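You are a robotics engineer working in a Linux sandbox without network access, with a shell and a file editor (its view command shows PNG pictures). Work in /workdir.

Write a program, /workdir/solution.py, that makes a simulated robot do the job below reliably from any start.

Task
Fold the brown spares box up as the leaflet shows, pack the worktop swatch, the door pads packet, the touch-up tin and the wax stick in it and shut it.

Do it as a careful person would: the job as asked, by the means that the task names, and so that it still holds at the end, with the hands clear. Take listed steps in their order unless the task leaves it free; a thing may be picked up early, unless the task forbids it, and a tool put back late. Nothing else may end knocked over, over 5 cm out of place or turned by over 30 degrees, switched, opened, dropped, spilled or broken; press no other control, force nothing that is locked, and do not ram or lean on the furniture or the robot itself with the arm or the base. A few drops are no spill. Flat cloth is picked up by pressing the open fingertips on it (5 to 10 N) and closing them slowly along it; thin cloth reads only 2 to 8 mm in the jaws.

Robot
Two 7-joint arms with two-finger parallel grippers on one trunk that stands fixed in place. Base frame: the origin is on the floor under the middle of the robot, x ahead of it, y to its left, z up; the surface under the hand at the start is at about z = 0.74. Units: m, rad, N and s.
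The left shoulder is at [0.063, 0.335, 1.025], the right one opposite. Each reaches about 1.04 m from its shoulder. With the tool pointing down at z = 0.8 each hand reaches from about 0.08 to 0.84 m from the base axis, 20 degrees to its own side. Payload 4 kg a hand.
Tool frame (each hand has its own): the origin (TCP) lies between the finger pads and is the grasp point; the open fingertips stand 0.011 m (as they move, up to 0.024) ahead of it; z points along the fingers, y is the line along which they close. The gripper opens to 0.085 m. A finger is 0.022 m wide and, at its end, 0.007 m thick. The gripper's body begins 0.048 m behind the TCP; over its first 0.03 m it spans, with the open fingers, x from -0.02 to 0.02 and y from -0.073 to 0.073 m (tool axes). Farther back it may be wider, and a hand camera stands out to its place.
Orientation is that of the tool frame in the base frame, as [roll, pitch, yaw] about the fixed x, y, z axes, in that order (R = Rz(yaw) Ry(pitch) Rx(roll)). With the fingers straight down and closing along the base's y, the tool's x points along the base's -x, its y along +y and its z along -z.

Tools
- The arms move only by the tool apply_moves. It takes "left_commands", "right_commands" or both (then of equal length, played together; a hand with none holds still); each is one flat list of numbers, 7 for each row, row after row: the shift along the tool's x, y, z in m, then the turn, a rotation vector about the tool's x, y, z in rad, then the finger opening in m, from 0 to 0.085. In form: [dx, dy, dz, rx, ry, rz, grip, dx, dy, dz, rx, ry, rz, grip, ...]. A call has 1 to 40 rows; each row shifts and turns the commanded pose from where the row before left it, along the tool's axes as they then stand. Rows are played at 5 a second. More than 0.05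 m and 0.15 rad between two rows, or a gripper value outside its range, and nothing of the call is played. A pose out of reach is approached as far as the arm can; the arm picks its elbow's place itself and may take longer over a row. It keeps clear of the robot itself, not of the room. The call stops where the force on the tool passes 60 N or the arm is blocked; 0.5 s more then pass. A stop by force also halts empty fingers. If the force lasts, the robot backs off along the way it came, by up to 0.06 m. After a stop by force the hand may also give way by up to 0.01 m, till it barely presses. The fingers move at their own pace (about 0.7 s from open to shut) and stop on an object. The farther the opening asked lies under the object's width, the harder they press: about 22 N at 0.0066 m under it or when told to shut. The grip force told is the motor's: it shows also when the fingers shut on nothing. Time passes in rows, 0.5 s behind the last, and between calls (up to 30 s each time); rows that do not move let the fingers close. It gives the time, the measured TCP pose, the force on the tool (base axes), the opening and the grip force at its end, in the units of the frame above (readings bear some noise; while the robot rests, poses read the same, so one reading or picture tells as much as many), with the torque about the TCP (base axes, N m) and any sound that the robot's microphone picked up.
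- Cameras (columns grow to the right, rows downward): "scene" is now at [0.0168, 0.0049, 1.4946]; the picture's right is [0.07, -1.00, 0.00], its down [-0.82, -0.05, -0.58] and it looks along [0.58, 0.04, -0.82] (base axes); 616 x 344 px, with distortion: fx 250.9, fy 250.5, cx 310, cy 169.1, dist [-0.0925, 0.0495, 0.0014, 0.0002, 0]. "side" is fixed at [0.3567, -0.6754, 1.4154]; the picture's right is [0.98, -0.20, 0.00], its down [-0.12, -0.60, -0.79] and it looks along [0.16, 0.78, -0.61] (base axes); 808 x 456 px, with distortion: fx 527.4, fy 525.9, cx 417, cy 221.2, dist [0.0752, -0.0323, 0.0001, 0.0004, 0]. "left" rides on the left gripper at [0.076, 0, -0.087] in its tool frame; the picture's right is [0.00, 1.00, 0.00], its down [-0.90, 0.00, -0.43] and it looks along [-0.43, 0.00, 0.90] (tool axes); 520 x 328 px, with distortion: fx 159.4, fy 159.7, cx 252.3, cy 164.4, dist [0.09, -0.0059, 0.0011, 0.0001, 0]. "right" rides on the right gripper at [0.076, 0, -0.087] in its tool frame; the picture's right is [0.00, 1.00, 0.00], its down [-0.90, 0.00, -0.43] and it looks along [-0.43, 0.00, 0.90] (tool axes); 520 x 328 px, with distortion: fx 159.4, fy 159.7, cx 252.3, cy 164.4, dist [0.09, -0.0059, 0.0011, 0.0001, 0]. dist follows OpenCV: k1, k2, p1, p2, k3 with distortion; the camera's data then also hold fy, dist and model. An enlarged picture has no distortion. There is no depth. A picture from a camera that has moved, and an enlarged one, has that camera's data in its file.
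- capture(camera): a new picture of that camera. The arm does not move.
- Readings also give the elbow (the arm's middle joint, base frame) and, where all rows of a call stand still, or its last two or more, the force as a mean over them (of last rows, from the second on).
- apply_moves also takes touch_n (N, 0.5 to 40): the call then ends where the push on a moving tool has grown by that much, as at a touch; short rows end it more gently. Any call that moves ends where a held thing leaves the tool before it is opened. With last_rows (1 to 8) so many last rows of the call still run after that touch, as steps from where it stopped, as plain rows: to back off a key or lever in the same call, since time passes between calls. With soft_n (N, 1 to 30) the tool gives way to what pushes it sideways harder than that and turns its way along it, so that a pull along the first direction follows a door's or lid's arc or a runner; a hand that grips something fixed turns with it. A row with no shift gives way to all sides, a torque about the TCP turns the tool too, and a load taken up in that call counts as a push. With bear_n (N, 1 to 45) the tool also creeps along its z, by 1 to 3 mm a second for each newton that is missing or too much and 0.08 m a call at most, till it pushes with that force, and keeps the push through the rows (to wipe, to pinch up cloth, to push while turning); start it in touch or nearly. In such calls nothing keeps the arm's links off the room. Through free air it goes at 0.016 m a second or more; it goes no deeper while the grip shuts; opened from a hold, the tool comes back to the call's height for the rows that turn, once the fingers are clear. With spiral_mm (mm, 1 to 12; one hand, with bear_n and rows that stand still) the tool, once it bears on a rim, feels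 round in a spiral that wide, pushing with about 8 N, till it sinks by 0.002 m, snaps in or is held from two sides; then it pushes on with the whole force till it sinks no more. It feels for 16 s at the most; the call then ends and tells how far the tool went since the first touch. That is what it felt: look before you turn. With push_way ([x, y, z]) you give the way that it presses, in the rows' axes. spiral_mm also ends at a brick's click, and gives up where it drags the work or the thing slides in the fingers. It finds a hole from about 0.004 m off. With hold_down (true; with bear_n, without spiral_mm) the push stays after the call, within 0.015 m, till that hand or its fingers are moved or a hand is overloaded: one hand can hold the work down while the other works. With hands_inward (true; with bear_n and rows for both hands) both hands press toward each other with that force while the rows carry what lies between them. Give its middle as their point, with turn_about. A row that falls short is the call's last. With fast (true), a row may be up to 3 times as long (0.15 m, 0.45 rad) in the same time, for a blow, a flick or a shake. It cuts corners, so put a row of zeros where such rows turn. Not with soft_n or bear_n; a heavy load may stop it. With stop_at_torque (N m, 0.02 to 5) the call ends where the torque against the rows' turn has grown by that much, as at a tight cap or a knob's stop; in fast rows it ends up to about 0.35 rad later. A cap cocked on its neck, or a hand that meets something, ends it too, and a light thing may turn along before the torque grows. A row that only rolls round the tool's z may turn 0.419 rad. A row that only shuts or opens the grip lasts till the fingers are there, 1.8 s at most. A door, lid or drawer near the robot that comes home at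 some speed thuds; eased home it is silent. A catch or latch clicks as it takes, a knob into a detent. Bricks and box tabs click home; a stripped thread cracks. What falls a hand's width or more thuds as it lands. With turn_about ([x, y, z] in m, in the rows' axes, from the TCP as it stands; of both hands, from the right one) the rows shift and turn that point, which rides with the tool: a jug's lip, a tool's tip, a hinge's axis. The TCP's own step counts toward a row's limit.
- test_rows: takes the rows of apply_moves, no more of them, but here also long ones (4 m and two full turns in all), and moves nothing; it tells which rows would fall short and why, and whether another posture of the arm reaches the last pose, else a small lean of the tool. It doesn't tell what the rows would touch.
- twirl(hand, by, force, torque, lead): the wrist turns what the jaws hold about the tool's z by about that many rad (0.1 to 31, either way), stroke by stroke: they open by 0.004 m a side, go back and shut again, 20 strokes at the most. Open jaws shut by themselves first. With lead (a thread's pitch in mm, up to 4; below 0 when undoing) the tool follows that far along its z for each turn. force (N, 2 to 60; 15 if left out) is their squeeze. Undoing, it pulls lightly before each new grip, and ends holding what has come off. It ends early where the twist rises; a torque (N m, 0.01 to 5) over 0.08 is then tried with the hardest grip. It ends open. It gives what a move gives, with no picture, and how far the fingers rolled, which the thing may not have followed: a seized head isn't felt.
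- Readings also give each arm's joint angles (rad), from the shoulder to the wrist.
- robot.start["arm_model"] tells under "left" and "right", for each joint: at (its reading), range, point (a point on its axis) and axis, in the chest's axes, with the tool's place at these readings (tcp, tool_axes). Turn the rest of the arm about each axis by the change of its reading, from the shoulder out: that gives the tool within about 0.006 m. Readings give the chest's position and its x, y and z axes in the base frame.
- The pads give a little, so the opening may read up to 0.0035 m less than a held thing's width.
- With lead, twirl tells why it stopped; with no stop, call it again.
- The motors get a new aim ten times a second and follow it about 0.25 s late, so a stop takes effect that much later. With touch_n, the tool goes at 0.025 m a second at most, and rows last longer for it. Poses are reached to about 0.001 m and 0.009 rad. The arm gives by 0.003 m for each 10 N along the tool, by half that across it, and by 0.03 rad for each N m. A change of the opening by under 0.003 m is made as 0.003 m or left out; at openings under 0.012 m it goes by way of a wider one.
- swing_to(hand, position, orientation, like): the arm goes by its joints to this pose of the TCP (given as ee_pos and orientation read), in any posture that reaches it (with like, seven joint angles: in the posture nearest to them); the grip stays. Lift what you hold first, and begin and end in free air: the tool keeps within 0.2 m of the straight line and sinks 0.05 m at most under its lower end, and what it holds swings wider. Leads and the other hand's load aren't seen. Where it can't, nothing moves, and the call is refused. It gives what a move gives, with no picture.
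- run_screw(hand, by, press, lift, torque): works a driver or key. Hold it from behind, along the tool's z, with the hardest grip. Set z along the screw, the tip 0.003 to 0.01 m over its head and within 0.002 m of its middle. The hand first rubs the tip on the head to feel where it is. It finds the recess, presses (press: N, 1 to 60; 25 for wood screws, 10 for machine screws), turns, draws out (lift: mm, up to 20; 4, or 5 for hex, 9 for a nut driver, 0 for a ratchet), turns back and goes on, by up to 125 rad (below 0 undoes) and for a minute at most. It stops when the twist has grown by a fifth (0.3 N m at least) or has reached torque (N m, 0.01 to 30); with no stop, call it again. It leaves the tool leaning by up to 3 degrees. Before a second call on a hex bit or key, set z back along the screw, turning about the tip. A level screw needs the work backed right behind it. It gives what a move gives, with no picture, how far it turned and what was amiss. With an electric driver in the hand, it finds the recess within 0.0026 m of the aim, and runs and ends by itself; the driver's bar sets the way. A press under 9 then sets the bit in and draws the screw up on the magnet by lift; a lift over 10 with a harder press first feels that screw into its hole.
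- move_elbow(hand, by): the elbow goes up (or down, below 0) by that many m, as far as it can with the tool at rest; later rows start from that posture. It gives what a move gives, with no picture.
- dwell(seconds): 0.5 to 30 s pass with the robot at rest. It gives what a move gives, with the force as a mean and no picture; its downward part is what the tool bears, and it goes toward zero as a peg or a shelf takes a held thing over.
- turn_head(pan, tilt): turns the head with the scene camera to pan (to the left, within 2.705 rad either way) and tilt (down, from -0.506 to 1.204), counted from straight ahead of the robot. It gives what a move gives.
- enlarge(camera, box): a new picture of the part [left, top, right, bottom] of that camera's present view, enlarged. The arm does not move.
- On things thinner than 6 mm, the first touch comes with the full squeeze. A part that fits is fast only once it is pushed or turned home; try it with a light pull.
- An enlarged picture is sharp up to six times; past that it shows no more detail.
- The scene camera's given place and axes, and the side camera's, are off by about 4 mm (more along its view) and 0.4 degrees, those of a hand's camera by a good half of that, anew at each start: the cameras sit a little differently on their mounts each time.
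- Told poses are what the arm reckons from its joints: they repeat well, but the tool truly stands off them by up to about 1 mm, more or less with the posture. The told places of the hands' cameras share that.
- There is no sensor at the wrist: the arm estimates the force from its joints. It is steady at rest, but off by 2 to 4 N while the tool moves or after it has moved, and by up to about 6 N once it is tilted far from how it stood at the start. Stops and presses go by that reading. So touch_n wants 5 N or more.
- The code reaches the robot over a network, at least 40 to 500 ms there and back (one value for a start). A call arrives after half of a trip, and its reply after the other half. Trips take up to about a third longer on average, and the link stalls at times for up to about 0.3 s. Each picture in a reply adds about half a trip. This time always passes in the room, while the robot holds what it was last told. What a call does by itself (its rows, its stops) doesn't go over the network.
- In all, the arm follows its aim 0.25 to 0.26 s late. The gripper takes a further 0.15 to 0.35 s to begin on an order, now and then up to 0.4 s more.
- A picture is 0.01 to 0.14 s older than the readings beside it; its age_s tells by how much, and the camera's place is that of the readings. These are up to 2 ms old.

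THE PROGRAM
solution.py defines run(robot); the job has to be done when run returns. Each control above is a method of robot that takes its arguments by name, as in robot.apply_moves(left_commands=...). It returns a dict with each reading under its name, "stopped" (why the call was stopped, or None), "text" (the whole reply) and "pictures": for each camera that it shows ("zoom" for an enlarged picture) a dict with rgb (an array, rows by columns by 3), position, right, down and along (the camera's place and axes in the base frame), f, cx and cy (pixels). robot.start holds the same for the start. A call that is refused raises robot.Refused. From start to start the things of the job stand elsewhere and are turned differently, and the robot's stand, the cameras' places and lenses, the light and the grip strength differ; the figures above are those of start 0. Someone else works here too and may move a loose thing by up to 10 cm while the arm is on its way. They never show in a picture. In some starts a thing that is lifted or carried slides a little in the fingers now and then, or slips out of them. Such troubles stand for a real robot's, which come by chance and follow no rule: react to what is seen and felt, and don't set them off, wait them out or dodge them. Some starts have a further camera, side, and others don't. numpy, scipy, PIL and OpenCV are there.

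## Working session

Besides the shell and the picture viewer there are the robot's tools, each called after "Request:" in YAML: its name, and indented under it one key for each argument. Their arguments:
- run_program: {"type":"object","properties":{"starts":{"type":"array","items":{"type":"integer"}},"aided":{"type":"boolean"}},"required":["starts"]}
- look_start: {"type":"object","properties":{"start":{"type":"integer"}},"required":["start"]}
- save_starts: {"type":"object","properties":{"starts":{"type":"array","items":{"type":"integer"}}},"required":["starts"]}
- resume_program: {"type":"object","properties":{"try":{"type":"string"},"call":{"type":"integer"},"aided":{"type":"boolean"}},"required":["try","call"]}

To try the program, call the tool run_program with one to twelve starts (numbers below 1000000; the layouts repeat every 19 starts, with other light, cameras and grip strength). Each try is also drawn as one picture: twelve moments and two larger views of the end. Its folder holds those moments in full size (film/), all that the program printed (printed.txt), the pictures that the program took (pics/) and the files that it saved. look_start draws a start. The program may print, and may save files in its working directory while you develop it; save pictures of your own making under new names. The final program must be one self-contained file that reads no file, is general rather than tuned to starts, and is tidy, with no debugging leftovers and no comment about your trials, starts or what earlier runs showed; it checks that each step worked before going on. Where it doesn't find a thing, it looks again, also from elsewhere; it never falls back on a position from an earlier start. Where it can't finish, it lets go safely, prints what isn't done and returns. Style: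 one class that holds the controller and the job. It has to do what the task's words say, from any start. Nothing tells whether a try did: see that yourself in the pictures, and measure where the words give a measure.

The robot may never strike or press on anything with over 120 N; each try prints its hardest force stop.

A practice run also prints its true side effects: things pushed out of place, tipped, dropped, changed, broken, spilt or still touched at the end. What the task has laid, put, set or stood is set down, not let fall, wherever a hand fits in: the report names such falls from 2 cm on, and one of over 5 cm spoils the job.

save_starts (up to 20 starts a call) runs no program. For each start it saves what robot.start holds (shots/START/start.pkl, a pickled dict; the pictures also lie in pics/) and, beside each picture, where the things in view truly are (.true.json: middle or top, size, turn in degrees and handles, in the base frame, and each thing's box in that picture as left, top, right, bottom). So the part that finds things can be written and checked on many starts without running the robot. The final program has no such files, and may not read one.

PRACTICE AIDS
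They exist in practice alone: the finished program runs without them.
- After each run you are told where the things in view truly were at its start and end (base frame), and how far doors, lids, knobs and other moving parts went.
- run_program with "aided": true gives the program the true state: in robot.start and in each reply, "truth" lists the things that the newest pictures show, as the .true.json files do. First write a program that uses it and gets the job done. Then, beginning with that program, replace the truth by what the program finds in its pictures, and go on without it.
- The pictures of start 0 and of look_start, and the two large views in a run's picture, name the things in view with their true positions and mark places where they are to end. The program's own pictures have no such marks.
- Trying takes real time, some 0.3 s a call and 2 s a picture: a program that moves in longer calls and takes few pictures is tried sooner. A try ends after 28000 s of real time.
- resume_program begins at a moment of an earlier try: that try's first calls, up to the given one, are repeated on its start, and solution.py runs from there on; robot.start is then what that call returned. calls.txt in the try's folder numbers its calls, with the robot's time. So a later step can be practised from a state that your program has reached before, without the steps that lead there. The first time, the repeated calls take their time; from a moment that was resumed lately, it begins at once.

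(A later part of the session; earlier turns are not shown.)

View /workdir/runs/085_start2012/film.png

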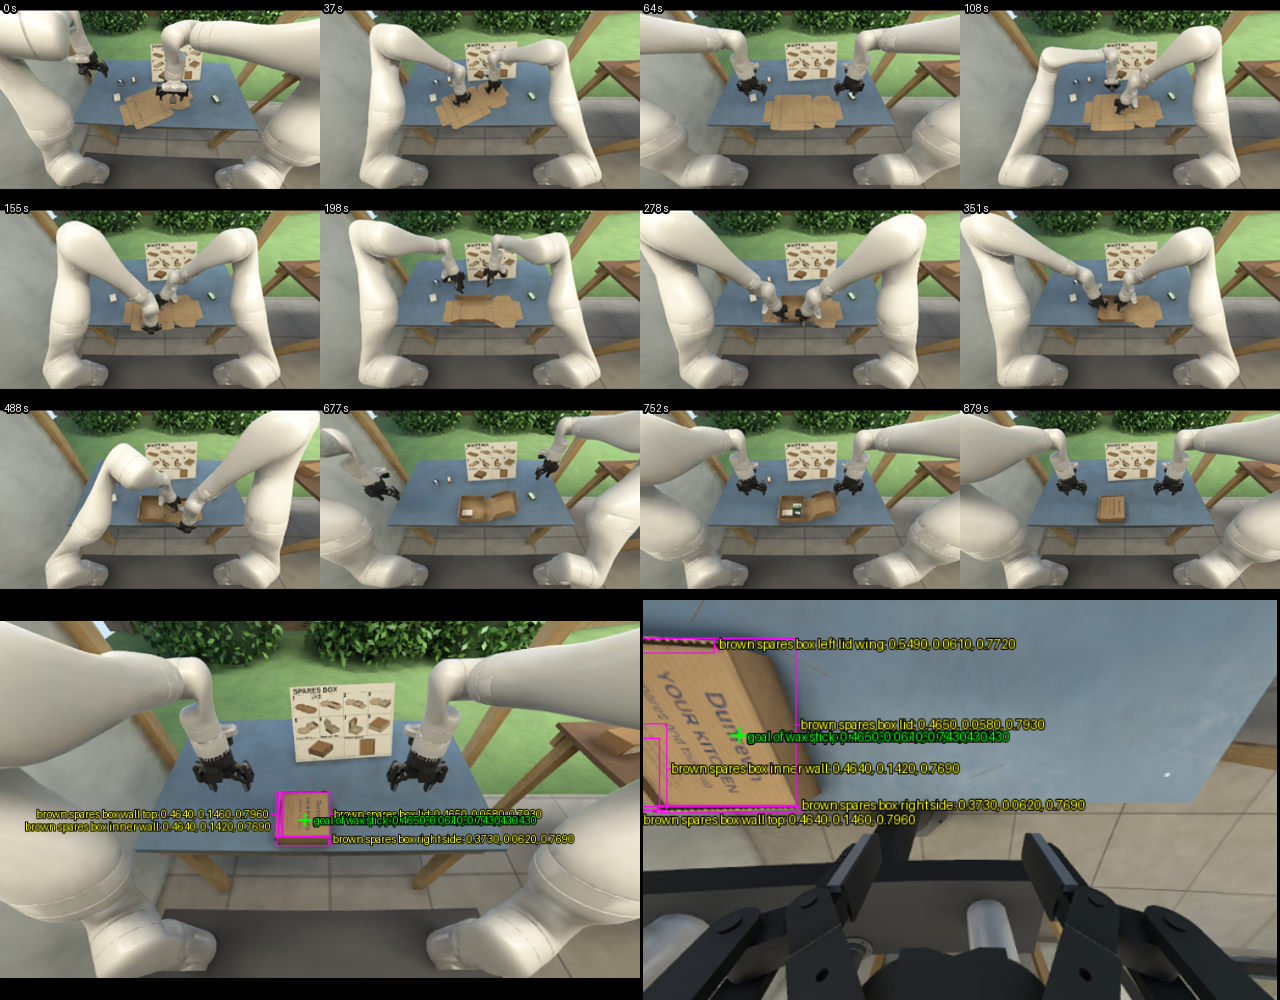

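Request:
run_program:
  starts: [2013,2014,2015,2016,2017,2018,2019]

```text
start 2013: the program ran to its end; ended at 895 s after 478 calls; force stops 0; side effects: none; picture: runs/086_start2013/film.png
truly, at the start (base frame, m): brown spares box middle [0.597, 0.139, 0.741], turned 161.0 degrees; worktop swatch middle [0.714, 0.485, 0.75], turned 174.0 degrees; brown spares box inside top [0.596, 0.138, 0.743], turned 161.0 degrees; door pads packet middle [0.603, -0.314, 0.75], turned 9.0 degrees; touch-up tin middle [0.52, 0.48, 0.753], turned 41.0 degrees; wax stick middle [0.737, 0.379, 0.749], turned -143.0 degrees; brown spares box right lid wing middle [0.42, -0.039, 0.741], turned to 0.0 degrees (shut 90.0, open 0.0); brown spares box lid middle [0.523, -0.071, 0.741], turned to 0.0 degrees (shut 90.0, open 0.0); brown spares box lid flap middle [0.489, -0.17, 0.741], turned to 0.0 degrees (shut 90.0, open 0.0); brown spares box right back ear middle [0.447, 0.072, 0.741], turned to 0.0 degrees (shut 90.0, open 0.0); brown spares box back wall middle [0.559, 0.031, 0.741], turned to -0.0 degrees (shut 90.0, open 0.0); brown spares box left lid wing middle [0.624, -0.111, 0.741], turned to 0.0 degrees (shut 90.0, open 0.0); brown spares box right front ear middle [0.522, 0.285, 0.741], turned to -0.0 degrees (shut 90.0, open 0.0); brown spares box inner wall middle [0.655, 0.305, 0.741], turned to -0.0 degrees (shut 90.0, open 0.0); brown spares box wall top middle [0.645, 0.276, 0.741], turned to -0.0 degrees (shut 90.0, open 0.0); brown spares box left back ear middle [0.672, -0.006, 0.741], turned to 0.0 degrees (shut 90.0, open 0.0)
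truly, at the end (base frame, m): brown spares box middle [0.513, 0.065, 0.741], turned -180.0 degrees; worktop swatch middle [0.486, 0.095, 0.753], turned -89.0 degrees; brown spares box inside top [0.513, 0.063, 0.743], turned -180.0 degrees; door pads packet middle [0.542, 0.029, 0.753], turned -90.0 degrees; touch-up tin middle [0.48, 0.022, 0.756], turned 75.0 degrees; wax stick middle [0.553, 0.095, 0.752], turned -179.0 degrees; brown spares box wall top middle [0.513, 0.149, 0.796], turned to 92.3 degrees (shut 90.0, open 0.0); brown spares box front wall middle [0.513, 0.152, 0.769], turned to 89.5 degrees (shut 90.0, open 0.0); brown spares box right front ear middle [0.451, 0.148, 0.769], turned to 89.6 degrees (shut 90.0, open 0.0); brown spares box inner wall middle [0.513, 0.145, 0.769], turned to 86.9 degrees (shut 90.0, open 0.0); brown spares box lid flap middle [0.513, 0.141, 0.767], turned to 87.8 degrees (shut 90.0, open 0.0); brown spares box left front ear middle [0.575, 0.149, 0.769], turned to 89.6 degrees (shut 90.0, open 0.0); brown spares box lid middle [0.513, 0.06, 0.793], turned to 92.4 degrees (shut 90.0, open 0.0); brown spares box right lid wing middle [0.429, 0.062, 0.772], turned to 96.8 degrees (shut 90.0, open 0.0); brown spares box right side middle [0.422, 0.065, 0.769], turned to 89.5 degrees (shut 90.0, open 0.0); brown spares box left lid wing middle [0.597, 0.063, 0.772], turned to 98.9 degrees (shut 90.0, open 0.0)
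truly, parts that move: brown spares box right lid wing turns from 90 (shut) to 0 (open) degrees: 0 at the start, 0 to 168.7 on the way, 96.8 at the end; brown spares box lid turns from 90 (shut) to 0 (open) degrees: 0 at the start, -0.4 to 92.4 on the way, 92.4 at the end; brown spares box lid flap turns from 90 (shut) to 0 (open) degrees: 0 at the start, 0 to 104.4 on the way, 87.8 at the end; brown spares box right back ear turns from 90 (shut) to 0 (open) degrees: 0 at the start, -38.9 to 161.3 on the way, 89.6 at the end; brown spares box back wall turns from 90 (shut) to 0 (open) degrees: -0 at the start, -0.1 to 90.5 on the way, 90 at the end; brown spares box left lid wing turns from 90 (shut) to 0 (open) degrees: 0 at the start, 0 to 172 on the way, 98.9 at the end; brown spares box right front ear turns from 90 (shut) to 0 (open) degrees: -0 at the start, -38.9 to 162.7 on the way, 89.6 at the end; brown spares box inner wall turns from 90 (shut) to 0 (open) degrees: -0 at the start, -0 to 124.8 on the way, 86.9 at the end
The box is folded, packed and shut.

start 2014: the program ran to its end; ended at 929 s after 522 calls; force stops 0; side effects: none; picture: runs/086_start2014/film.png
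truly, at the start (base frame, m): brown spares box middle [0.621, -0.083, 0.741], turned 4.0 degrees; worktop swatch middle [0.398, 0.33, 0.75], turned 101.0 degrees; brown spares box inside top [0.62, -0.082, 0.743], turned 4.0 degrees; door pads packet middle [0.408, -0.027, 0.75], turned -81.0 degrees; touch-up tin middle [0.495, 0.364, 0.753], turned -145.0 degrees; wax stick middle [0.777, 0.341, 0.749], turned -5.0 degrees; brown spares box left front ear middle [0.51, -0.204, 0.741], turned to -0.0 degrees (shut 90.0, open 0.0); brown spares box left side middle [0.502, -0.092, 0.741], turned to 0.0 degrees (shut 90.0, open 0.0); brown spares box front wall middle [0.628, -0.197, 0.741], turned to -0.0 degrees (shut 90.0, open 0.0); brown spares box wall top middle [0.63, -0.228, 0.741], turned to -0.0 degrees (shut 90.0, open 0.0); brown spares box inner wall middle [0.633, -0.259, 0.741], turned to -0.0 degrees (shut 90.0, open 0.0); brown spares box left back ear middle [0.494, 0.021, 0.741], turned to 0.0 degrees (shut 90.0, open 0.0); brown spares box back wall middle [0.613, 0.031, 0.741], turned to -0.0 degrees (shut 90.0, open 0.0); brown spares box right front ear middle [0.747, -0.188, 0.741], turned to -0.0 degrees (shut 90.0, open 0.0); brown spares box right side middle [0.739, -0.075, 0.741], turned to 0.0 degrees (shut 90.0, open 0.0); brown spares box lid flap middle [0.598, 0.244, 0.741], turned to 0.0 degrees (shut 90.0, open 0.0)
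truly, at the end (base frame, m): brown spares box middle [0.464, -0.063, 0.741], turned -1.0 degrees; worktop swatch middle [0.435, -0.091, 0.753], turned 90.0 degrees; brown spares box inside top [0.464, -0.061, 0.743], turned -1.0 degrees; door pads packet middle [0.492, -0.028, 0.753], turned 89.0 degrees; touch-up tin middle [0.429, -0.022, 0.756], turned 166.0 degrees; wax stick middle [0.502, -0.093, 0.752], turned 0.0 degrees; brown spares box wall top middle [0.463, -0.146, 0.797], turned to 87.3 degrees (shut 90.0, open 0.0); brown spares box front wall middle [0.463, -0.15, 0.769], turned to 89.5 degrees (shut 90.0, open 0.0); brown spares box left front ear middle [0.401, -0.146, 0.769], turned to 89.6 degrees (shut 90.0, open 0.0); brown spares box inner wall middle [0.463, -0.143, 0.77], turned to 91.9 degrees (shut 90.0, open 0.0); brown spares box lid flap middle [0.463, -0.139, 0.767], turned to 87.8 degrees (shut 90.0, open 0.0); brown spares box right front ear middle [0.525, -0.147, 0.769], turned to 89.6 degrees (shut 90.0, open 0.0); brown spares box lid middle [0.464, -0.058, 0.793], turned to 92.3 degrees (shut 90.0, open 0.0); brown spares box left lid wing middle [0.38, -0.06, 0.772], turned to 97.2 degrees (shut 90.0, open 0.0); brown spares box left side middle [0.372, -0.062, 0.769], turned to 89.5 degrees (shut 90.0, open 0.0); brown spares box right lid wing middle [0.548, -0.061, 0.772], turned to 98.6 degrees (shut 90.0, open 0.0)
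truly, parts that move: brown spares box left front ear turns from 90 (shut) to 0 (open) degrees: -0 at the start, -36.3 to 157.3 on the way, 89.6 at the end; brown spares box left side turns from 90 (shut) to 0 (open) degrees: 0 at the start, 0 to 149 on the way, 89.5 at the end; brown spares box front wall turns from 90 (shut) to 0 (open) degrees: -0 at the start, -0 to 90.8 on the way, 89.5 at the end; brown spares box wall top turns from 90 (shut) to 0 (open) degrees: -0 at the start, -0 to 94 on the way, 87.3 at the end; brown spares box inner wall turns from 90 (shut) to 0 (open) degrees: -0 at the start, -0 to 125 on the way, 91.9 at the end; brown spares box left back ear turns from 90 (shut) to 0 (open) degrees: 0 at the start, -36.3 to 160.4 on the way, 89.6 at the end; brown spares box back wall turns from 90 (shut) to 0 (open) degrees: -0 at the start, -0.2 to 90.5 on the way, 90 at the end; brown spares box right front ear turns from 90 (shut) to 0 (open) degrees: -0 at the start, -43.9 to 159.7 on the way, 89.6 at the end
Trying to lay the blank out: the grasp missed the touch-up tin.
The box is folded, packed and shut.

start 2015: the program ran to its end; ended at 963 s after 503 calls; force stops 0; side effects: none; picture: runs/086_start2015/film.png
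truly, at the start (base frame, m): brown spares box middle [0.625, -0.02, 0.741], turned 4.0 degrees; worktop swatch middle [0.561, 0.385, 0.75], turned 130.0 degrees; brown spares box inside top [0.624, -0.019, 0.743], turned 4.0 degrees; door pads packet middle [0.749, -0.378, 0.75], turned -85.0 degrees; touch-up tin middle [0.831, 0.297, 0.753], turned 17.0 degrees; wax stick middle [0.75, 0.415, 0.749], turned 86.0 degrees; brown spares box left side middle [0.506, -0.029, 0.741], turned to 0.0 degrees (shut 90.0, open 0.0); brown spares box left front ear middle [0.515, -0.142, 0.741], turned to -0.0 degrees (shut 90.0, open 0.0); brown spares box left lid wing middle [0.499, 0.198, 0.741], turned to 0.0 degrees (shut 90.0, open 0.0); brown spares box lid flap middle [0.599, 0.306, 0.741], turned to 0.0 degrees (shut 90.0, open 0.0); brown spares box left back ear middle [0.497, 0.083, 0.741], turned to 0.0 degrees (shut 90.0, open 0.0); brown spares box front wall middle [0.633, -0.134, 0.741], turned to -0.0 degrees (shut 90.0, open 0.0); brown spares box lid middle [0.607, 0.202, 0.741], turned to 0.0 degrees (shut 90.0, open 0.0); brown spares box wall top middle [0.636, -0.165, 0.741], turned to -0.0 degrees (shut 90.0, open 0.0); brown spares box inner wall middle [0.638, -0.195, 0.741], turned to -0.0 degrees (shut 90.0, open 0.0); brown spares box back wall middle [0.616, 0.094, 0.741], turned to -0.0 degrees (shut 90.0, open 0.0)
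truly, at the end (base frame, m): brown spares box middle [0.517, -0.064, 0.741], turned 2.0 degrees; worktop swatch middle [0.489, -0.097, 0.753], turned -88.0 degrees; brown spares box inside top [0.516, -0.063, 0.743], turned 2.0 degrees; door pads packet middle [0.543, -0.031, 0.753], turned -89.0 degrees; touch-up tin middle [0.482, -0.026, 0.756], turned -42.0 degrees; wax stick middle [0.557, -0.095, 0.752], turned 1.0 degrees; brown spares box wall top middle [0.519, -0.148, 0.797], turned to 88.0 degrees (shut 90.0, open 0.0); brown spares box front wall middle [0.519, -0.151, 0.769], turned to 89.5 degrees (shut 90.0, open 0.0); brown spares box left front ear middle [0.456, -0.149, 0.769], turned to 89.6 degrees (shut 90.0, open 0.0); brown spares box inner wall middle [0.519, -0.144, 0.77], turned to 91.3 degrees (shut 90.0, open 0.0); brown spares box lid flap middle [0.519, -0.14, 0.767], turned to 87.8 degrees (shut 90.0, open 0.0); brown spares box right front ear middle [0.581, -0.146, 0.769], turned to 89.6 degrees (shut 90.0, open 0.0); brown spares box lid middle [0.516, -0.059, 0.793], turned to 92.3 degrees (shut 90.0, open 0.0); brown spares box left lid wing middle [0.432, -0.064, 0.772], turned to 95.5 degrees (shut 90.0, open 0.0); brown spares box left side middle [0.425, -0.067, 0.769], turned to 89.5 degrees (shut 90.0, open 0.0); brown spares box back wall middle [0.514, 0.022, 0.769], turned to 90.0 degrees (shut 90.0, open 0.0)
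truly, parts that move: brown spares box left side turns from 90 (shut) to 0 (open) degrees: 0 at the start, -0.1 to 148.8 on the way, 89.5 at the end; brown spares box left front ear turns from 90 (shut) to 0 (open) degrees: -0 at the start, -35.9 to 158.5 on the way, 89.6 at the end; brown spares box left lid wing turns from 90 (shut) to 0 (open) degrees: 0 at the start, 0 to 166.2 on the way, 95.5 at the end; brown spares box lid flap turns from 90 (shut) to 0 (open) degrees: 0 at the start, 0 to 99.2 on the way, 87.8 at the end; brown spares box left back ear turns from 90 (shut) to 0 (open) degrees: 0 at the start, -35.9 to 160.9 on the way, 89.6 at the end; brown spares box front wall turns from 90 (shut) to 0 (open) degrees: -0 at the start, -0 to 91.2 on the way, 89.5 at the end; brown spares box lid turns from 90 (shut) to 0 (open) degrees: 0 at the start, -0.4 to 92.3 on the way, 92.3 at the end; brown spares box wall top turns from 90 (shut) to 0 (open) degrees: -0 at the start, -0 to 90.5 on the way, 88 at the end
Trying to pack the door pads packet: the move was stopped: stopped in row 12 (right hand): the held thing left the tool; the commanded pose is now the measured one.
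The box is folded, packed and shut.

start 2016: the program ran to its end; ended at 1027 s after 553 calls; force stops 0; side effects: none; picture: runs/086_start2016/film.png
truly, at the start (base frame, m): brown spares box middle [0.609, 0.079, 0.741], turned 173.0 degrees; worktop swatch middle [0.838, 0.214, 0.75], turned 19.0 degrees; brown spares box inside top [0.608, 0.078, 0.743], turned 173.0 degrees; door pads packet middle [0.484, -0.445, 0.75], turned -99.0 degrees; touch-up tin middle [0.481, 0.299, 0.753], turned 99.0 degrees; wax stick middle [0.6, 0.403, 0.749], turned -154.0 degrees; brown spares box lid middle [0.583, -0.142, 0.741], turned to 0.0 degrees (shut 90.0, open 0.0); brown spares box right lid wing middle [0.475, -0.133, 0.741], turned to 0.0 degrees (shut 90.0, open 0.0); brown spares box back wall middle [0.596, -0.034, 0.741], turned to -0.0 degrees (shut 90.0, open 0.0); brown spares box right back ear middle [0.478, -0.019, 0.741], turned to 0.0 degrees (shut 90.0, open 0.0); brown spares box right front ear middle [0.503, 0.205, 0.741], turned to -0.0 degrees (shut 90.0, open 0.0); brown spares box inner wall middle [0.629, 0.254, 0.741], turned to -0.0 degrees (shut 90.0, open 0.0); brown spares box wall top middle [0.625, 0.224, 0.741], turned to -0.0 degrees (shut 90.0, open 0.0); brown spares box lid flap middle [0.571, -0.246, 0.741], turned to 0.0 degrees (shut 90.0, open 0.0); brown spares box front wall middle [0.622, 0.193, 0.741], turned to -0.0 degrees (shut 90.0, open 0.0); brown spares box left lid wing middle [0.69, -0.158, 0.741], turned to 0.0 degrees (shut 90.0, open 0.0)
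truly, at the end (base frame, m): brown spares box middle [0.514, 0.062, 0.741], turned -180.0 degrees; worktop swatch middle [0.487, 0.092, 0.753], turned 91.0 degrees; brown spares box inside top [0.514, 0.06, 0.743], turned -180.0 degrees; door pads packet middle [0.632, -0.01, 0.772], turned 147.0 degrees; touch-up tin middle [0.481, 0.379, 0.753], turned 96.0 degrees; wax stick middle [0.6, 0.403, 0.749], turned -154.0 degrees; brown spares box lid flap middle [0.515, -0.221, 0.868], turned to 49.6 degrees (shut 90.0, open 0.0); brown spares box right lid wing middle [0.43, -0.138, 0.827], turned to 95.1 degrees (shut 90.0, open 0.0); brown spares box lid middle [0.515, -0.145, 0.807], turned to 0.9 degrees (shut 90.0, open 0.0); brown spares box wall top middle [0.514, 0.145, 0.797], turned to 86.6 degrees (shut 90.0, open 0.0); brown spares box left lid wing middle [0.599, -0.138, 0.827], turned to 96.2 degrees (shut 90.0, open 0.0); brown spares box front wall middle [0.514, 0.148, 0.769], turned to 89.5 degrees (shut 90.0, open 0.0); brown spares box right front ear middle [0.452, 0.145, 0.769], turned to 89.6 degrees (shut 90.0, open 0.0); brown spares box inner wall middle [0.514, 0.141, 0.77], turned to 92.6 degrees (shut 90.0, open 0.0); brown spares box left front ear middle [0.577, 0.145, 0.77], turned to 89.6 degrees (shut 90.0, open 0.0); brown spares box right side middle [0.422, 0.061, 0.769], turned to 89.4 degrees (shut 90.0, open 0.0)
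truly, parts that move: brown spares box lid turns from 90 (shut) to 0 (open) degrees: 0 at the start, 0 to 6.7 on the way, 0.9 at the end; brown spares box right lid wing turns from 90 (shut) to 0 (open) degrees: 0 at the start, 0 to 166.4 on the way, 95.1 at the end; brown spares box back wall turns from 90 (shut) to 0 (open) degrees: -0 at the start, -0.2 to 70.9 on the way, 27.9 at the end; brown spares box right back ear turns from 90 (shut) to 0 (open) degrees: 0 at the start, -36 to 165.5 on the way, 84.1 at the end; brown spares box right front ear turns from 90 (shut) to 0 (open) degrees: -0 at the start, -36.1 to 160.1 on the way, 89.6 at the end; brown spares box inner wall turns from 90 (shut) to 0 (open) degrees: -0 at the start, -0 to 124.2 on the way, 92.6 at the end; brown spares box wall top turns from 90 (shut) to 0 (open) degrees: -0 at the start, -0 to 94.1 on the way, 86.6 at the end; brown spares box lid flap turns from 90 (shut) to 0 (open) degrees: 0 at the start, 0 to 90 on the way, 49.6 at the end
Trying to pack the door pads packet: the move was stopped: stopped in row 14 (right hand): the held thing left the tool; the commanded pose is now the measured one.
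Trying to pack the door pads packet: the move was stopped: stopped in row 8 (right hand): the held thing left the tool; the commanded pose is now the measured one.
Trying to pack the door pads packet: the door pads packet was not found.
Trying to pack the door pads packet: the door pads packet was not found.
Trying to pack the door pads packet: the door pads packet was not found.
Stopped: 5 tries to pack the door pads packet failed. Not done: pack the door pads packet, pack the touch-up tin, pack the wax stick, shut the lid.

start 2017: the program ran to its end; ended at 920 s after 492 calls; force stops 0; side effects: none; picture: runs/086_start2017/film.png
truly, at the start (base frame, m): brown spares box middle [0.588, -0.026, 0.741], turned -169.0 degrees; worktop swatch middle [0.564, 0.399, 0.75], turned 139.0 degrees; brown spares box inside top [0.589, -0.028, 0.743], turned -169.0 degrees; door pads packet middle [0.539, -0.495, 0.75], turned 13.0 degrees; touch-up tin middle [0.512, 0.236, 0.753], turned -34.0 degrees; wax stick middle [0.729, 0.245, 0.749], turned -143.0 degrees; brown spares box inner wall middle [0.554, 0.146, 0.741], turned to -0.0 degrees (shut 90.0, open 0.0); brown spares box right back ear middle [0.494, -0.16, 0.741], turned to 0.0 degrees (shut 90.0, open 0.0); brown spares box wall top middle [0.56, 0.116, 0.741], turned to -0.0 degrees (shut 90.0, open 0.0); brown spares box right side middle [0.472, -0.05, 0.741], turned to 0.0 degrees (shut 90.0, open 0.0); brown spares box front wall middle [0.566, 0.086, 0.741], turned to -0.0 degrees (shut 90.0, open 0.0); brown spares box right lid wing middle [0.527, -0.27, 0.741], turned to 0.0 degrees (shut 90.0, open 0.0); brown spares box left front ear middle [0.683, 0.108,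 0.741], turned to -0.0 degrees (shut 90.0, open 0.0); brown spares box back wall middle [0.611, -0.138, 0.741], turned to -0.0 degrees (shut 90.0, open 0.0); brown spares box right front ear middle [0.449, 0.061, 0.741], turned to -0.0 degrees (shut 90.0, open 0.0); brown spares box lid middle [0.633, -0.245, 0.741], turned to 0.0 degrees (shut 90.0, open 0.0)
truly, at the end (base frame, m): brown spares box middle [0.513, 0.064, 0.741], turned -180.0 degrees; worktop swatch middle [0.485, 0.091, 0.753], turned -90.0 degrees; brown spares box inside top [0.513, 0.062, 0.743], turned -180.0 degrees; door pads packet middle [0.54, 0.029, 0.753], turned -89.0 degrees; touch-up tin middle [0.481, 0.02, 0.756], turned -15.0 degrees; wax stick middle [0.553, 0.092, 0.752], turned -180.0 degrees; brown spares box wall top middle [0.513, 0.147, 0.797], turned to 88.6 degrees (shut 90.0, open 0.0); brown spares box front wall middle [0.513, 0.151, 0.769], turned to 89.5 degrees (shut 90.0, open 0.0); brown spares box right front ear middle [0.451, 0.147, 0.769], turned to 89.6 degrees (shut 90.0, open 0.0); brown spares box inner wall middle [0.513, 0.143, 0.77], turned to 90.6 degrees (shut 90.0, open 0.0); brown spares box lid flap middle [0.513, 0.14, 0.767], turned to 87.9 degrees (shut 90.0, open 0.0); brown spares box left front ear middle [0.576, 0.147, 0.769], turned to 89.6 degrees (shut 90.0, open 0.0); brown spares box lid middle [0.513, 0.059, 0.793], turned to 92.3 degrees (shut 90.0, open 0.0); brown spares box right lid wing middle [0.428, 0.061, 0.772], turned to 95.5 degrees (shut 90.0, open 0.0); brown spares box right side middle [0.422, 0.063, 0.769], turned to 89.5 degrees (shut 90.0, open 0.0); brown spares box left lid wing middle [0.597, 0.062, 0.772],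 turned to 98.6 degrees (shut 90.0, open 0.0)
truly, parts that move: brown spares box inner wall turns from 90 (shut) to 0 (open) degrees: -0 at the start, -0 to 123.4 on the way, 90.6 at the end; brown spares box right back ear turns from 90 (shut) to 0 (open) degrees: 0 at the start, -40.8 to 161.8 on the way, 89.6 at the end; brown spares box wall top turns from 90 (shut) to 0 (open) degrees: -0 at the start, -0 to 94 on the way, 88.6 at the end; brown spares box right side turns from 90 (shut) to 0 (open) degrees: 0 at the start, -0.1 to 150 on the way, 89.5 at the end; brown spares box front wall turns from 90 (shut) to 0 (open) degrees: -0 at the start, -0 to 91.9 on the way, 89.5 at the end; brown spares box right lid wing turns from 90 (shut) to 0 (open) degrees: 0 at the start, 0 to 166.4 on the way, 95.5 at the end; brown spares box left front ear turns from 90 (shut) to 0 (open) degrees: -0 at the start, -33.7 to 164.6 on the way, 89.6 at the end; brown spares box back wall turns from 90 (shut) to 0 (open) degrees: -0 at the start, -0.1 to 90.5 on the way, 90 at the end
The box is folded, packed and shut.

start 2018: the program ran to its end; ended at 948 s after 530 calls; force stops 0; side effects: none; picture: runs/086_start2018/film.png
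truly, at the start (base frame, m): brown spares box middle [0.535, 0.009, 0.741], turned 173.0 degrees; worktop swatch middle [0.784, 0.285, 0.75], turned 169.0 degrees; brown spares box inside top [0.535, 0.007, 0.743], turned 173.0 degrees; door pads packet middle [0.516, -0.421, 0.75], turned -178.0 degrees; touch-up tin middle [0.551, 0.283, 0.753], turned 151.0 degrees; wax stick middle [0.453, 0.249, 0.749], turned 70.0 degrees; brown spares box back wall middle [0.52, -0.105, 0.741], turned to -0.0 degrees (shut 90.0, open 0.0); brown spares box lid middle [0.506, -0.213, 0.741], turned to 0.0 degrees (shut 90.0, open 0.0); brown spares box left back ear middle [0.639, -0.118, 0.741], turned to 0.0 degrees (shut 90.0, open 0.0); brown spares box right back ear middle [0.403, -0.088, 0.741], turned to 0.0 degrees (shut 90.0, open 0.0); brown spares box left lid wing middle [0.614, -0.23, 0.741], turned to 0.0 degrees (shut 90.0, open 0.0); brown spares box right lid wing middle [0.398, -0.203, 0.741], turned to 0.0 degrees (shut 90.0, open 0.0); brown spares box left side middle [0.653, -0.007, 0.741], turned to 0.0 degrees (shut 90.0, open 0.0); brown spares box right side middle [0.417, 0.024, 0.741], turned to 0.0 degrees (shut 90.0, open 0.0); brown spares box inner wall middle [0.558, 0.183, 0.741], turned to -0.0 degrees (shut 90.0, open 0.0); brown spares box wall top middle [0.554, 0.152, 0.741], turned to -0.0 degrees (shut 90.0, open 0.0)
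truly, at the end (base frame, m): brown spares box middle [0.466, 0.062, 0.741], turned -179.0 degrees; worktop swatch middle [0.438, 0.092, 0.753], turned -89.0 degrees; brown spares box inside top [0.466, 0.06, 0.743], turned -179.0 degrees; door pads packet middle [0.494, 0.026, 0.753], turned 91.0 degrees; touch-up tin middle [0.433, 0.021, 0.756], turned -166.0 degrees; wax stick middle [0.504, 0.093, 0.752], turned 0.0 degrees; brown spares box wall top middle [0.465, 0.145, 0.797], turned to 89.4 degrees (shut 90.0, open 0.0); brown spares box front wall middle [0.465, 0.149, 0.769], turned to 89.5 degrees (shut 90.0, open 0.0); brown spares box right front ear middle [0.402, 0.144, 0.769], turned to 89.6 degrees (shut 90.0, open 0.0); brown spares box inner wall middle [0.465, 0.141, 0.769], turned to 89.9 degrees (shut 90.0, open 0.0); brown spares box lid flap middle [0.465, 0.138, 0.767], turned to 87.8 degrees (shut 90.0, open 0.0); brown spares box left front ear middle [0.527, 0.146, 0.769], turned to 89.6 degrees (shut 90.0, open 0.0); brown spares box lid middle [0.466, 0.057, 0.793], turned to 92.3 degrees (shut 90.0, open 0.0); brown spares box right lid wing middle [0.38, 0.059, 0.772], turned to 95.1 degrees (shut 90.0, open 0.0); brown spares box right side middle [0.374, 0.061, 0.769], turned to 89.5 degrees (shut 90.0, open 0.0); brown spares box left lid wing middle [0.549, 0.06, 0.772], turned to 98.7 degrees (shut 90.0, open 0.0)
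truly, parts that move: brown spares box back wall turns from 90 (shut) to 0 (open) degrees: -0 at the start, -0.1 to 90.5 on the way, 90 at the end; brown spares box lid turns from 90 (shut) to 0 (open) degrees: 0 at the start, -0.4 to 92.3 on the way, 92.3 at the end; brown spares box left back ear turns from 90 (shut) to 0 (open) degrees: 0 at the start, -50.5 to 161.1 on the way, 89.6 at the end; brown spares box right back ear turns from 90 (shut) to 0 (open) degrees: 0 at the start, -48.4 to 161.2 on the way, 89.6 at the end; brown spares box left lid wing turns from 90 (shut) to 0 (open) degrees: 0 at the start, 0 to 172 on the way, 98.7 at the end; brown spares box right lid wing turns from 90 (shut) to 0 (open) degrees: 0 at the start, 0 to 165.9 on the way, 95.1 at the end; brown spares box left side turns from 90 (shut) to 0 (open) degrees: 0 at the start, 0 to 152.7 on the way, 89.2 at the end; brown spares box right side turns from 90 (shut) to 0 (open) degrees: 0 at the start, -0.1 to 152 on the way, 89.5 at the end
Trying to lay the blank out: the grasp missed the touch-up tin.
The box is folded, packed and shut.

start 2019: the program ran to its end; ended at 966 s after 482 calls; force stops 0; side effects: none; picture: runs/086_start2019/film.png
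truly, at the start (base frame, m): brown spares box middle [0.558, 0.143, 0.741], turned 178.0 degrees; worktop swatch middle [0.624, 0.393, 0.75], turned -23.0 degrees; brown spares box inside top [0.558, 0.141, 0.743], turned 178.0 degrees; door pads packet middle [0.562, -0.322, 0.75], turned -94.0 degrees; touch-up tin middle [0.515, 0.419, 0.753], turned 58.0 degrees; wax stick middle [0.583, 0.515, 0.749], turned -176.0 degrees; brown spares box inner wall middle [0.563, 0.318, 0.741], turned to -0.0 degrees (shut 90.0, open 0.0); brown spares box right back ear middle [0.436, 0.033, 0.741], turned to 0.0 degrees (shut 90.0, open 0.0); brown spares box wall top middle [0.562, 0.288, 0.741], turned to -0.0 degrees (shut 90.0, open 0.0); brown spares box right lid wing middle [0.444, -0.081, 0.741], turned to 0.0 degrees (shut 90.0, open 0.0); brown spares box front wall middle [0.561, 0.257, 0.741], turned to -0.0 degrees (shut 90.0, open 0.0); brown spares box right side middle [0.439, 0.146, 0.741], turned to 0.0 degrees (shut 90.0, open 0.0); brown spares box right front ear middle [0.442, 0.258, 0.741], turned to -0.0 degrees (shut 90.0, open 0.0); brown spares box back wall middle [0.555, 0.029, 0.741], turned to -0.0 degrees (shut 90.0, open 0.0); brown spares box lid middle [0.552, -0.08, 0.741], turned to 0.0 degrees (shut 90.0, open 0.0); brown spares box left front ear middle [0.68, 0.252, 0.741], turned to -0.0 degrees (shut 90.0, open 0.0)
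truly, at the end (base frame, m): brown spares box middle [0.465, 0.067, 0.741], turned 180.0 degrees; worktop swatch middle [0.438, 0.096, 0.753], turned 90.0 degrees; brown spares box inside top [0.465, 0.066, 0.743], turned 180.0 degrees; door pads packet middle [0.493, 0.031, 0.753], turned -90.0 degrees; touch-up tin middle [0.432, 0.025, 0.756], turned 103.0 degrees; wax stick middle [0.504, 0.098, 0.752], turned 180.0 degrees; brown spares box wall top middle [0.465, 0.151, 0.797], turned to 90.1 degrees (shut 90.0, open 0.0); brown spares box front wall middle [0.465, 0.154, 0.769], turned to 89.5 degrees (shut 90.0, open 0.0); brown spares box right front ear middle [0.403, 0.151, 0.769], turned to 89.6 degrees (shut 90.0, open 0.0); brown spares box inner wall middle [0.465, 0.147, 0.769], turned to 89.1 degrees (shut 90.0, open 0.0); brown spares box lid flap middle [0.465, 0.143, 0.767], turned to 87.8 degrees (shut 90.0, open 0.0); brown spares box left front ear middle [0.527, 0.151, 0.769], turned to 89.6 degrees (shut 90.0, open 0.0); brown spares box lid middle [0.465, 0.062, 0.793], turned to 92.3 degrees (shut 90.0, open 0.0); brown spares box right lid wing middle [0.38, 0.065, 0.772], turned to 95.9 degrees (shut 90.0, open 0.0); brown spares box right side middle [0.373, 0.067, 0.769], turned to 89.5 degrees (shut 90.0, open 0.0); brown spares box left lid wing middle [0.549, 0.065, 0.772], turned to 98.3 degrees (shut 90.0, open 0.0)
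truly, parts that move: brown spares box inner wall turns from 90 (shut) to 0 (open) degrees: -0 at the start, -0 to 126.5 on the way, 89.1 at the end; brown spares box right back ear turns from 90 (shut) to 0 (open) degrees: 0 at the start, -44.2 to 161.6 on the way, 89.6 at the end; brown spares box wall top turns from 90 (shut) to 0 (open) degrees: -0 at the start, -0 to 92.5 on the way, 90.1 at the end; brown spares box right lid wing turns from 90 (shut) to 0 (open) degrees: 0 at the start, 0 to 166.1 on the way, 95.9 at the end; brown spares box front wall turns from 90 (shut) to 0 (open) degrees: -0 at the start, -0 to 91.1 on the way, 89.5 at the end; brown spares box right side turns from 90 (shut) to 0 (open) degrees: 0 at the start, 0 to 150.9 on the way, 89.5 at the end; brown spares box right front ear turns from 90 (shut) to 0 (open) degrees: -0 at the start, -44.3 to 158.4 on the way, 89.6 at the end; brown spares box back wall turns from 90 (shut) to 0 (open) degrees: -0 at the start, -0.1 to 90.5 on the way, 90 at the end
Trying to pack the wax stick: the move was stopped: stopped in row 2 (left hand): the held thing left the tool; the commanded pose is now the measured one.
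The box is folded, packed and shut.
```

```bash
cd /workdir
sed -n 355,440p runs/086_start2016/calls.txt | awk '{printf "%s:%s:%s  ", $1,$2,$4} END{print ""}'; cat dev/mont.py
```

```text
355:648.2:apply_moves  356:651.8:apply_moves  357:652.5:apply_moves  358:652.6:enlarge  359:655.0:apply_moves  360:656.4:apply_moves  361:657.1:apply_moves  362:658.4:apply_moves  363:658.5:enlarge  364:659.8:apply_moves  365:660.8:apply_moves  366:663.9:apply_moves  367:664.0:enlarge  368:664.1:enlarge  369:664.1:enlarge  370:665.1:apply_moves  371:665.9:apply_moves  372:668.6:apply_moves  373:668.6:enlarge  374:668.7:enlarge  375:675.6:apply_moves  376:677.8:apply_moves  377:678.5:apply_moves  378:678.6:enlarge  379:680.4:apply_moves  380:682.4:apply_moves  381:684.0:apply_moves  382:684.9:apply_moves  383:688.3:apply_moves  384:689.8:apply_moves  385:690.6:apply_moves  386:691.9:apply_moves  387:692.6:apply_moves  388:693.4:apply_moves  389:696.3:apply_moves  390:696.3:enlarge  391:696.4:enlarge  392:696.5:enlarge  393:698.2:apply_moves  394:699.0:apply_moves  395:701.1:apply_moves  396:701.1:enlarge  397:701.2:enlarge  398:707.6:apply_moves  399:709.8:apply_moves  400:710.5:apply_moves  401:710.6:enlarge  402:712.4:apply_moves  403:714.4:apply_moves  404:716.1:apply_moves  405:717.0:apply_moves  406:718.0:apply_moves  407:721.0:apply_moves  408:722.5:apply_moves  409:724.5:apply_moves  410:726.0:apply_moves  411:726.8:apply_moves  412:728.1:apply_moves  413:728.8:apply_moves  414:729.6:apply_moves  415:732.5:apply_moves  416:732.5:enlarge  417:732.6:enlarge  418:732.7:enlarge  419:734.4:apply_moves  420:735.2:apply_moves  421:737.3:apply_moves  422:737.3:enlarge  423:737.4:enlarge  424:742.4:apply_moves  425:742.5:enlarge  426:746.6:apply_moves  427:754.4:apply_moves  428:754.4:enlarge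  429:758.1:apply_moves  430:764.4:apply_moves  431:764.4:enlarge  432:766.3:apply_moves  433:771.1:apply_moves  434:771.1:enlarge  435:774.3:apply_moves  436:778.9:apply_moves  437:778.9:enlarge  438:782.1:apply_moves  439:788.0:apply_moves  440:788.0:enlarge  
import sys,cv2,numpy as np
out=sys.argv[1]; cols=int(sys.argv[2]); w=int(sys.argv[3]); fs=sys.argv[4:]
ims=[]
for f in fs:
    im=cv2.imread(f); h=int(im.shape[0]*w/im.shape[1]); im=cv2.resize(im,(w,h),interpolation=cv2.INTER_AREA)
    cv2.putText(im,f.split('/')[-1][:14],(4,14),0,0.5,(0,255,255),1); ims.append(im)
H=max(i.shape[0] for i in ims)
ims=[cv2.copyMakeBorder(i,0,H-i.shape[0],0,0,0) for i in ims]
while len(ims)%cols: ims.append(np.zeros_like(ims[0]))
cv2.imwrite(out,np.vstack([np.hstack(ims[i:i+cols]) for i in range(0,len(ims),cols)]))
```

View /workdir/runs/086_start2016/film.png

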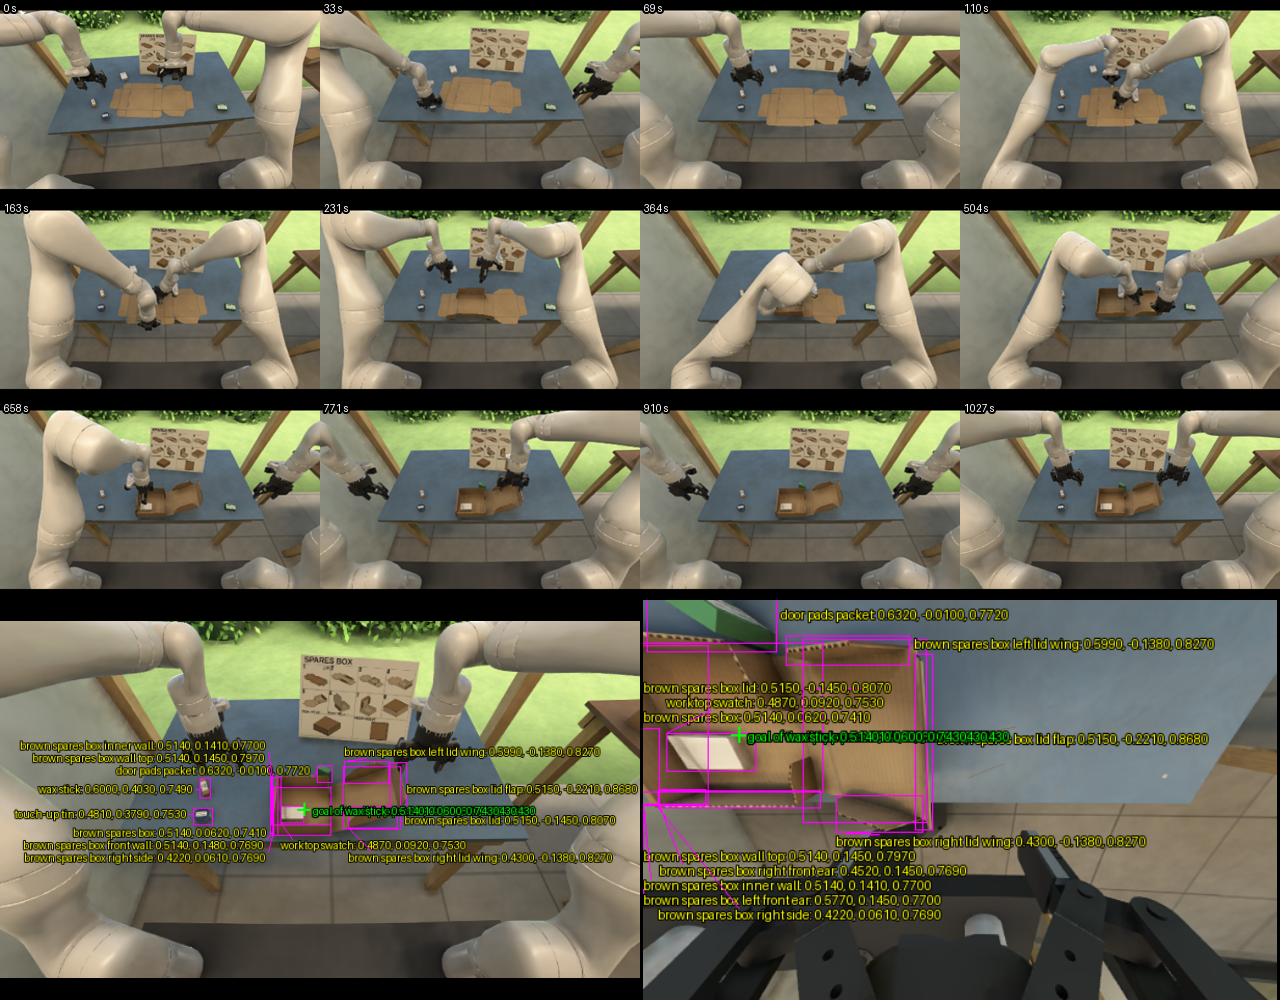

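```bash
cd /workdir; P=runs/086_start2016/pics; python dev/mont.py /tmp/m.png 3 520 $P/378_zoom.png $P/390_zoom.png $P/401_zoom.png $P/416_zoom.png $P/417_zoom.png $P/418_zoom.png $P/423_zoom.png $P/425_zoom.png $P/428_zoom.png $P/431_zoom.png $P/437_zoom.png $P/449_zoom.png; ls $P | grep png | tail -45 | tr '\n' ' '
```

```text
472_zoom.png 473_zoom.png 475_zoom.png 478_zoom.png 481_zoom.png 485_zoom.png 488_zoom.png 491_zoom.png 494_zoom.png 497_zoom.png 500_zoom.png 504_zoom.png 512_zoom.png 513_zoom.png 514_zoom.png 518_zoom.png 519_zoom.png 521_zoom.png 524_zoom.png 528_zoom.png 531_zoom.png 534_zoom.png 537_zoom.png 540_zoom.png 543_zoom.png 546_zoom.png 550_zoom.png 558_zoom.png 559_zoom.png 560_zoom.png 564_zoom.png 565_zoom.png 567_zoom.png 570_zoom.png 574_zoom.png 577_zoom.png 580_zoom.png 583_zoom.png 586_zoom.png 589_zoom.png 592_zoom.png 596_zoom.png 604_zoom.png 605_zoom.png 606_zoom.png [ WARN:0@0.014] global loadsave.cpp:275 findDecoder imread_('runs/086_start2016/pics/390_zoom.png'): can't open/read file: check file path/integrity
Traceback (most recent call last):
  File "/workdir/dev/mont.py", line 5, in <module>
    im=cv2.imread(f); h=int(im.shape[0]*w/im.shape[1]); im=cv2.resize(im,(w,h),interpolation=cv2.INTER_AREA)
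                            ^^^^^^^^
AttributeError: 'NoneType' object has no attribute 'shape'
```

View /tmp/m.png

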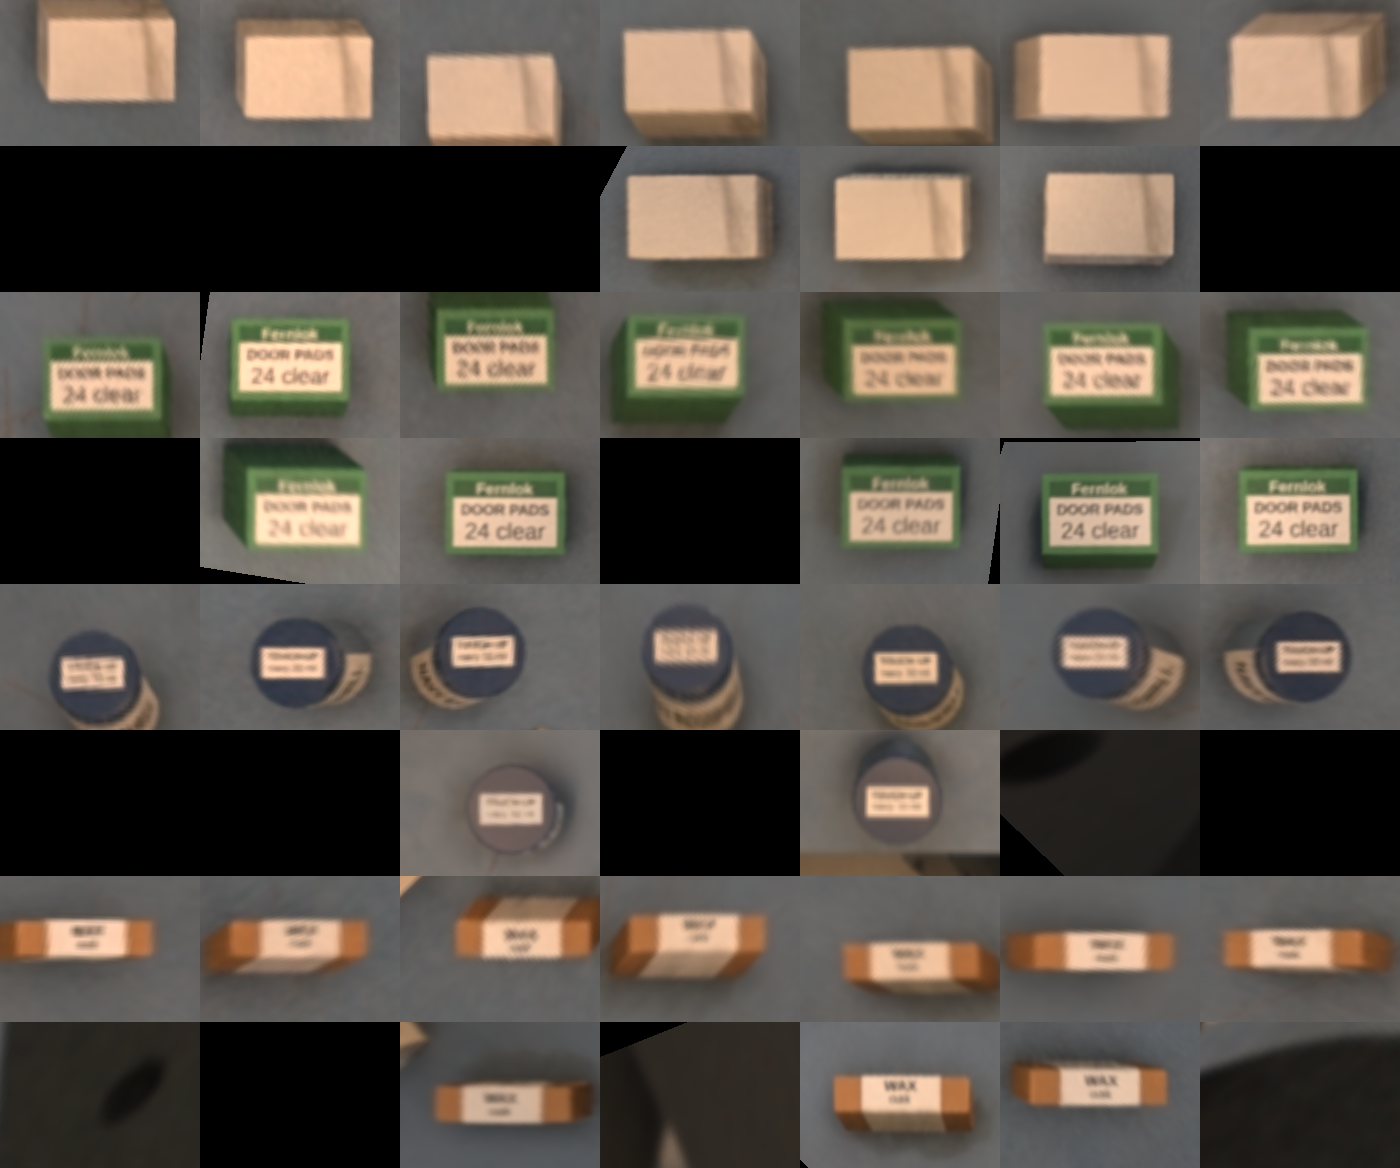

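```bash
cd /workdir; P=runs/086_start2016/pics; ls $P | grep png | awk -F_ '$1>395 && $1<482{printf "%s ",$1}'; echo; F=$(ls $P/*zoom.png | awk -F'[/_]' '$5>=412 && $5<=481' | head -18); python dev/mont.py /tmp/m2.png 4 400 $F
```

```text
397 405 411 415 416 417 421 422 426 439 440 441 445 446 450 466 467 468 472 473 475 478 481 
```

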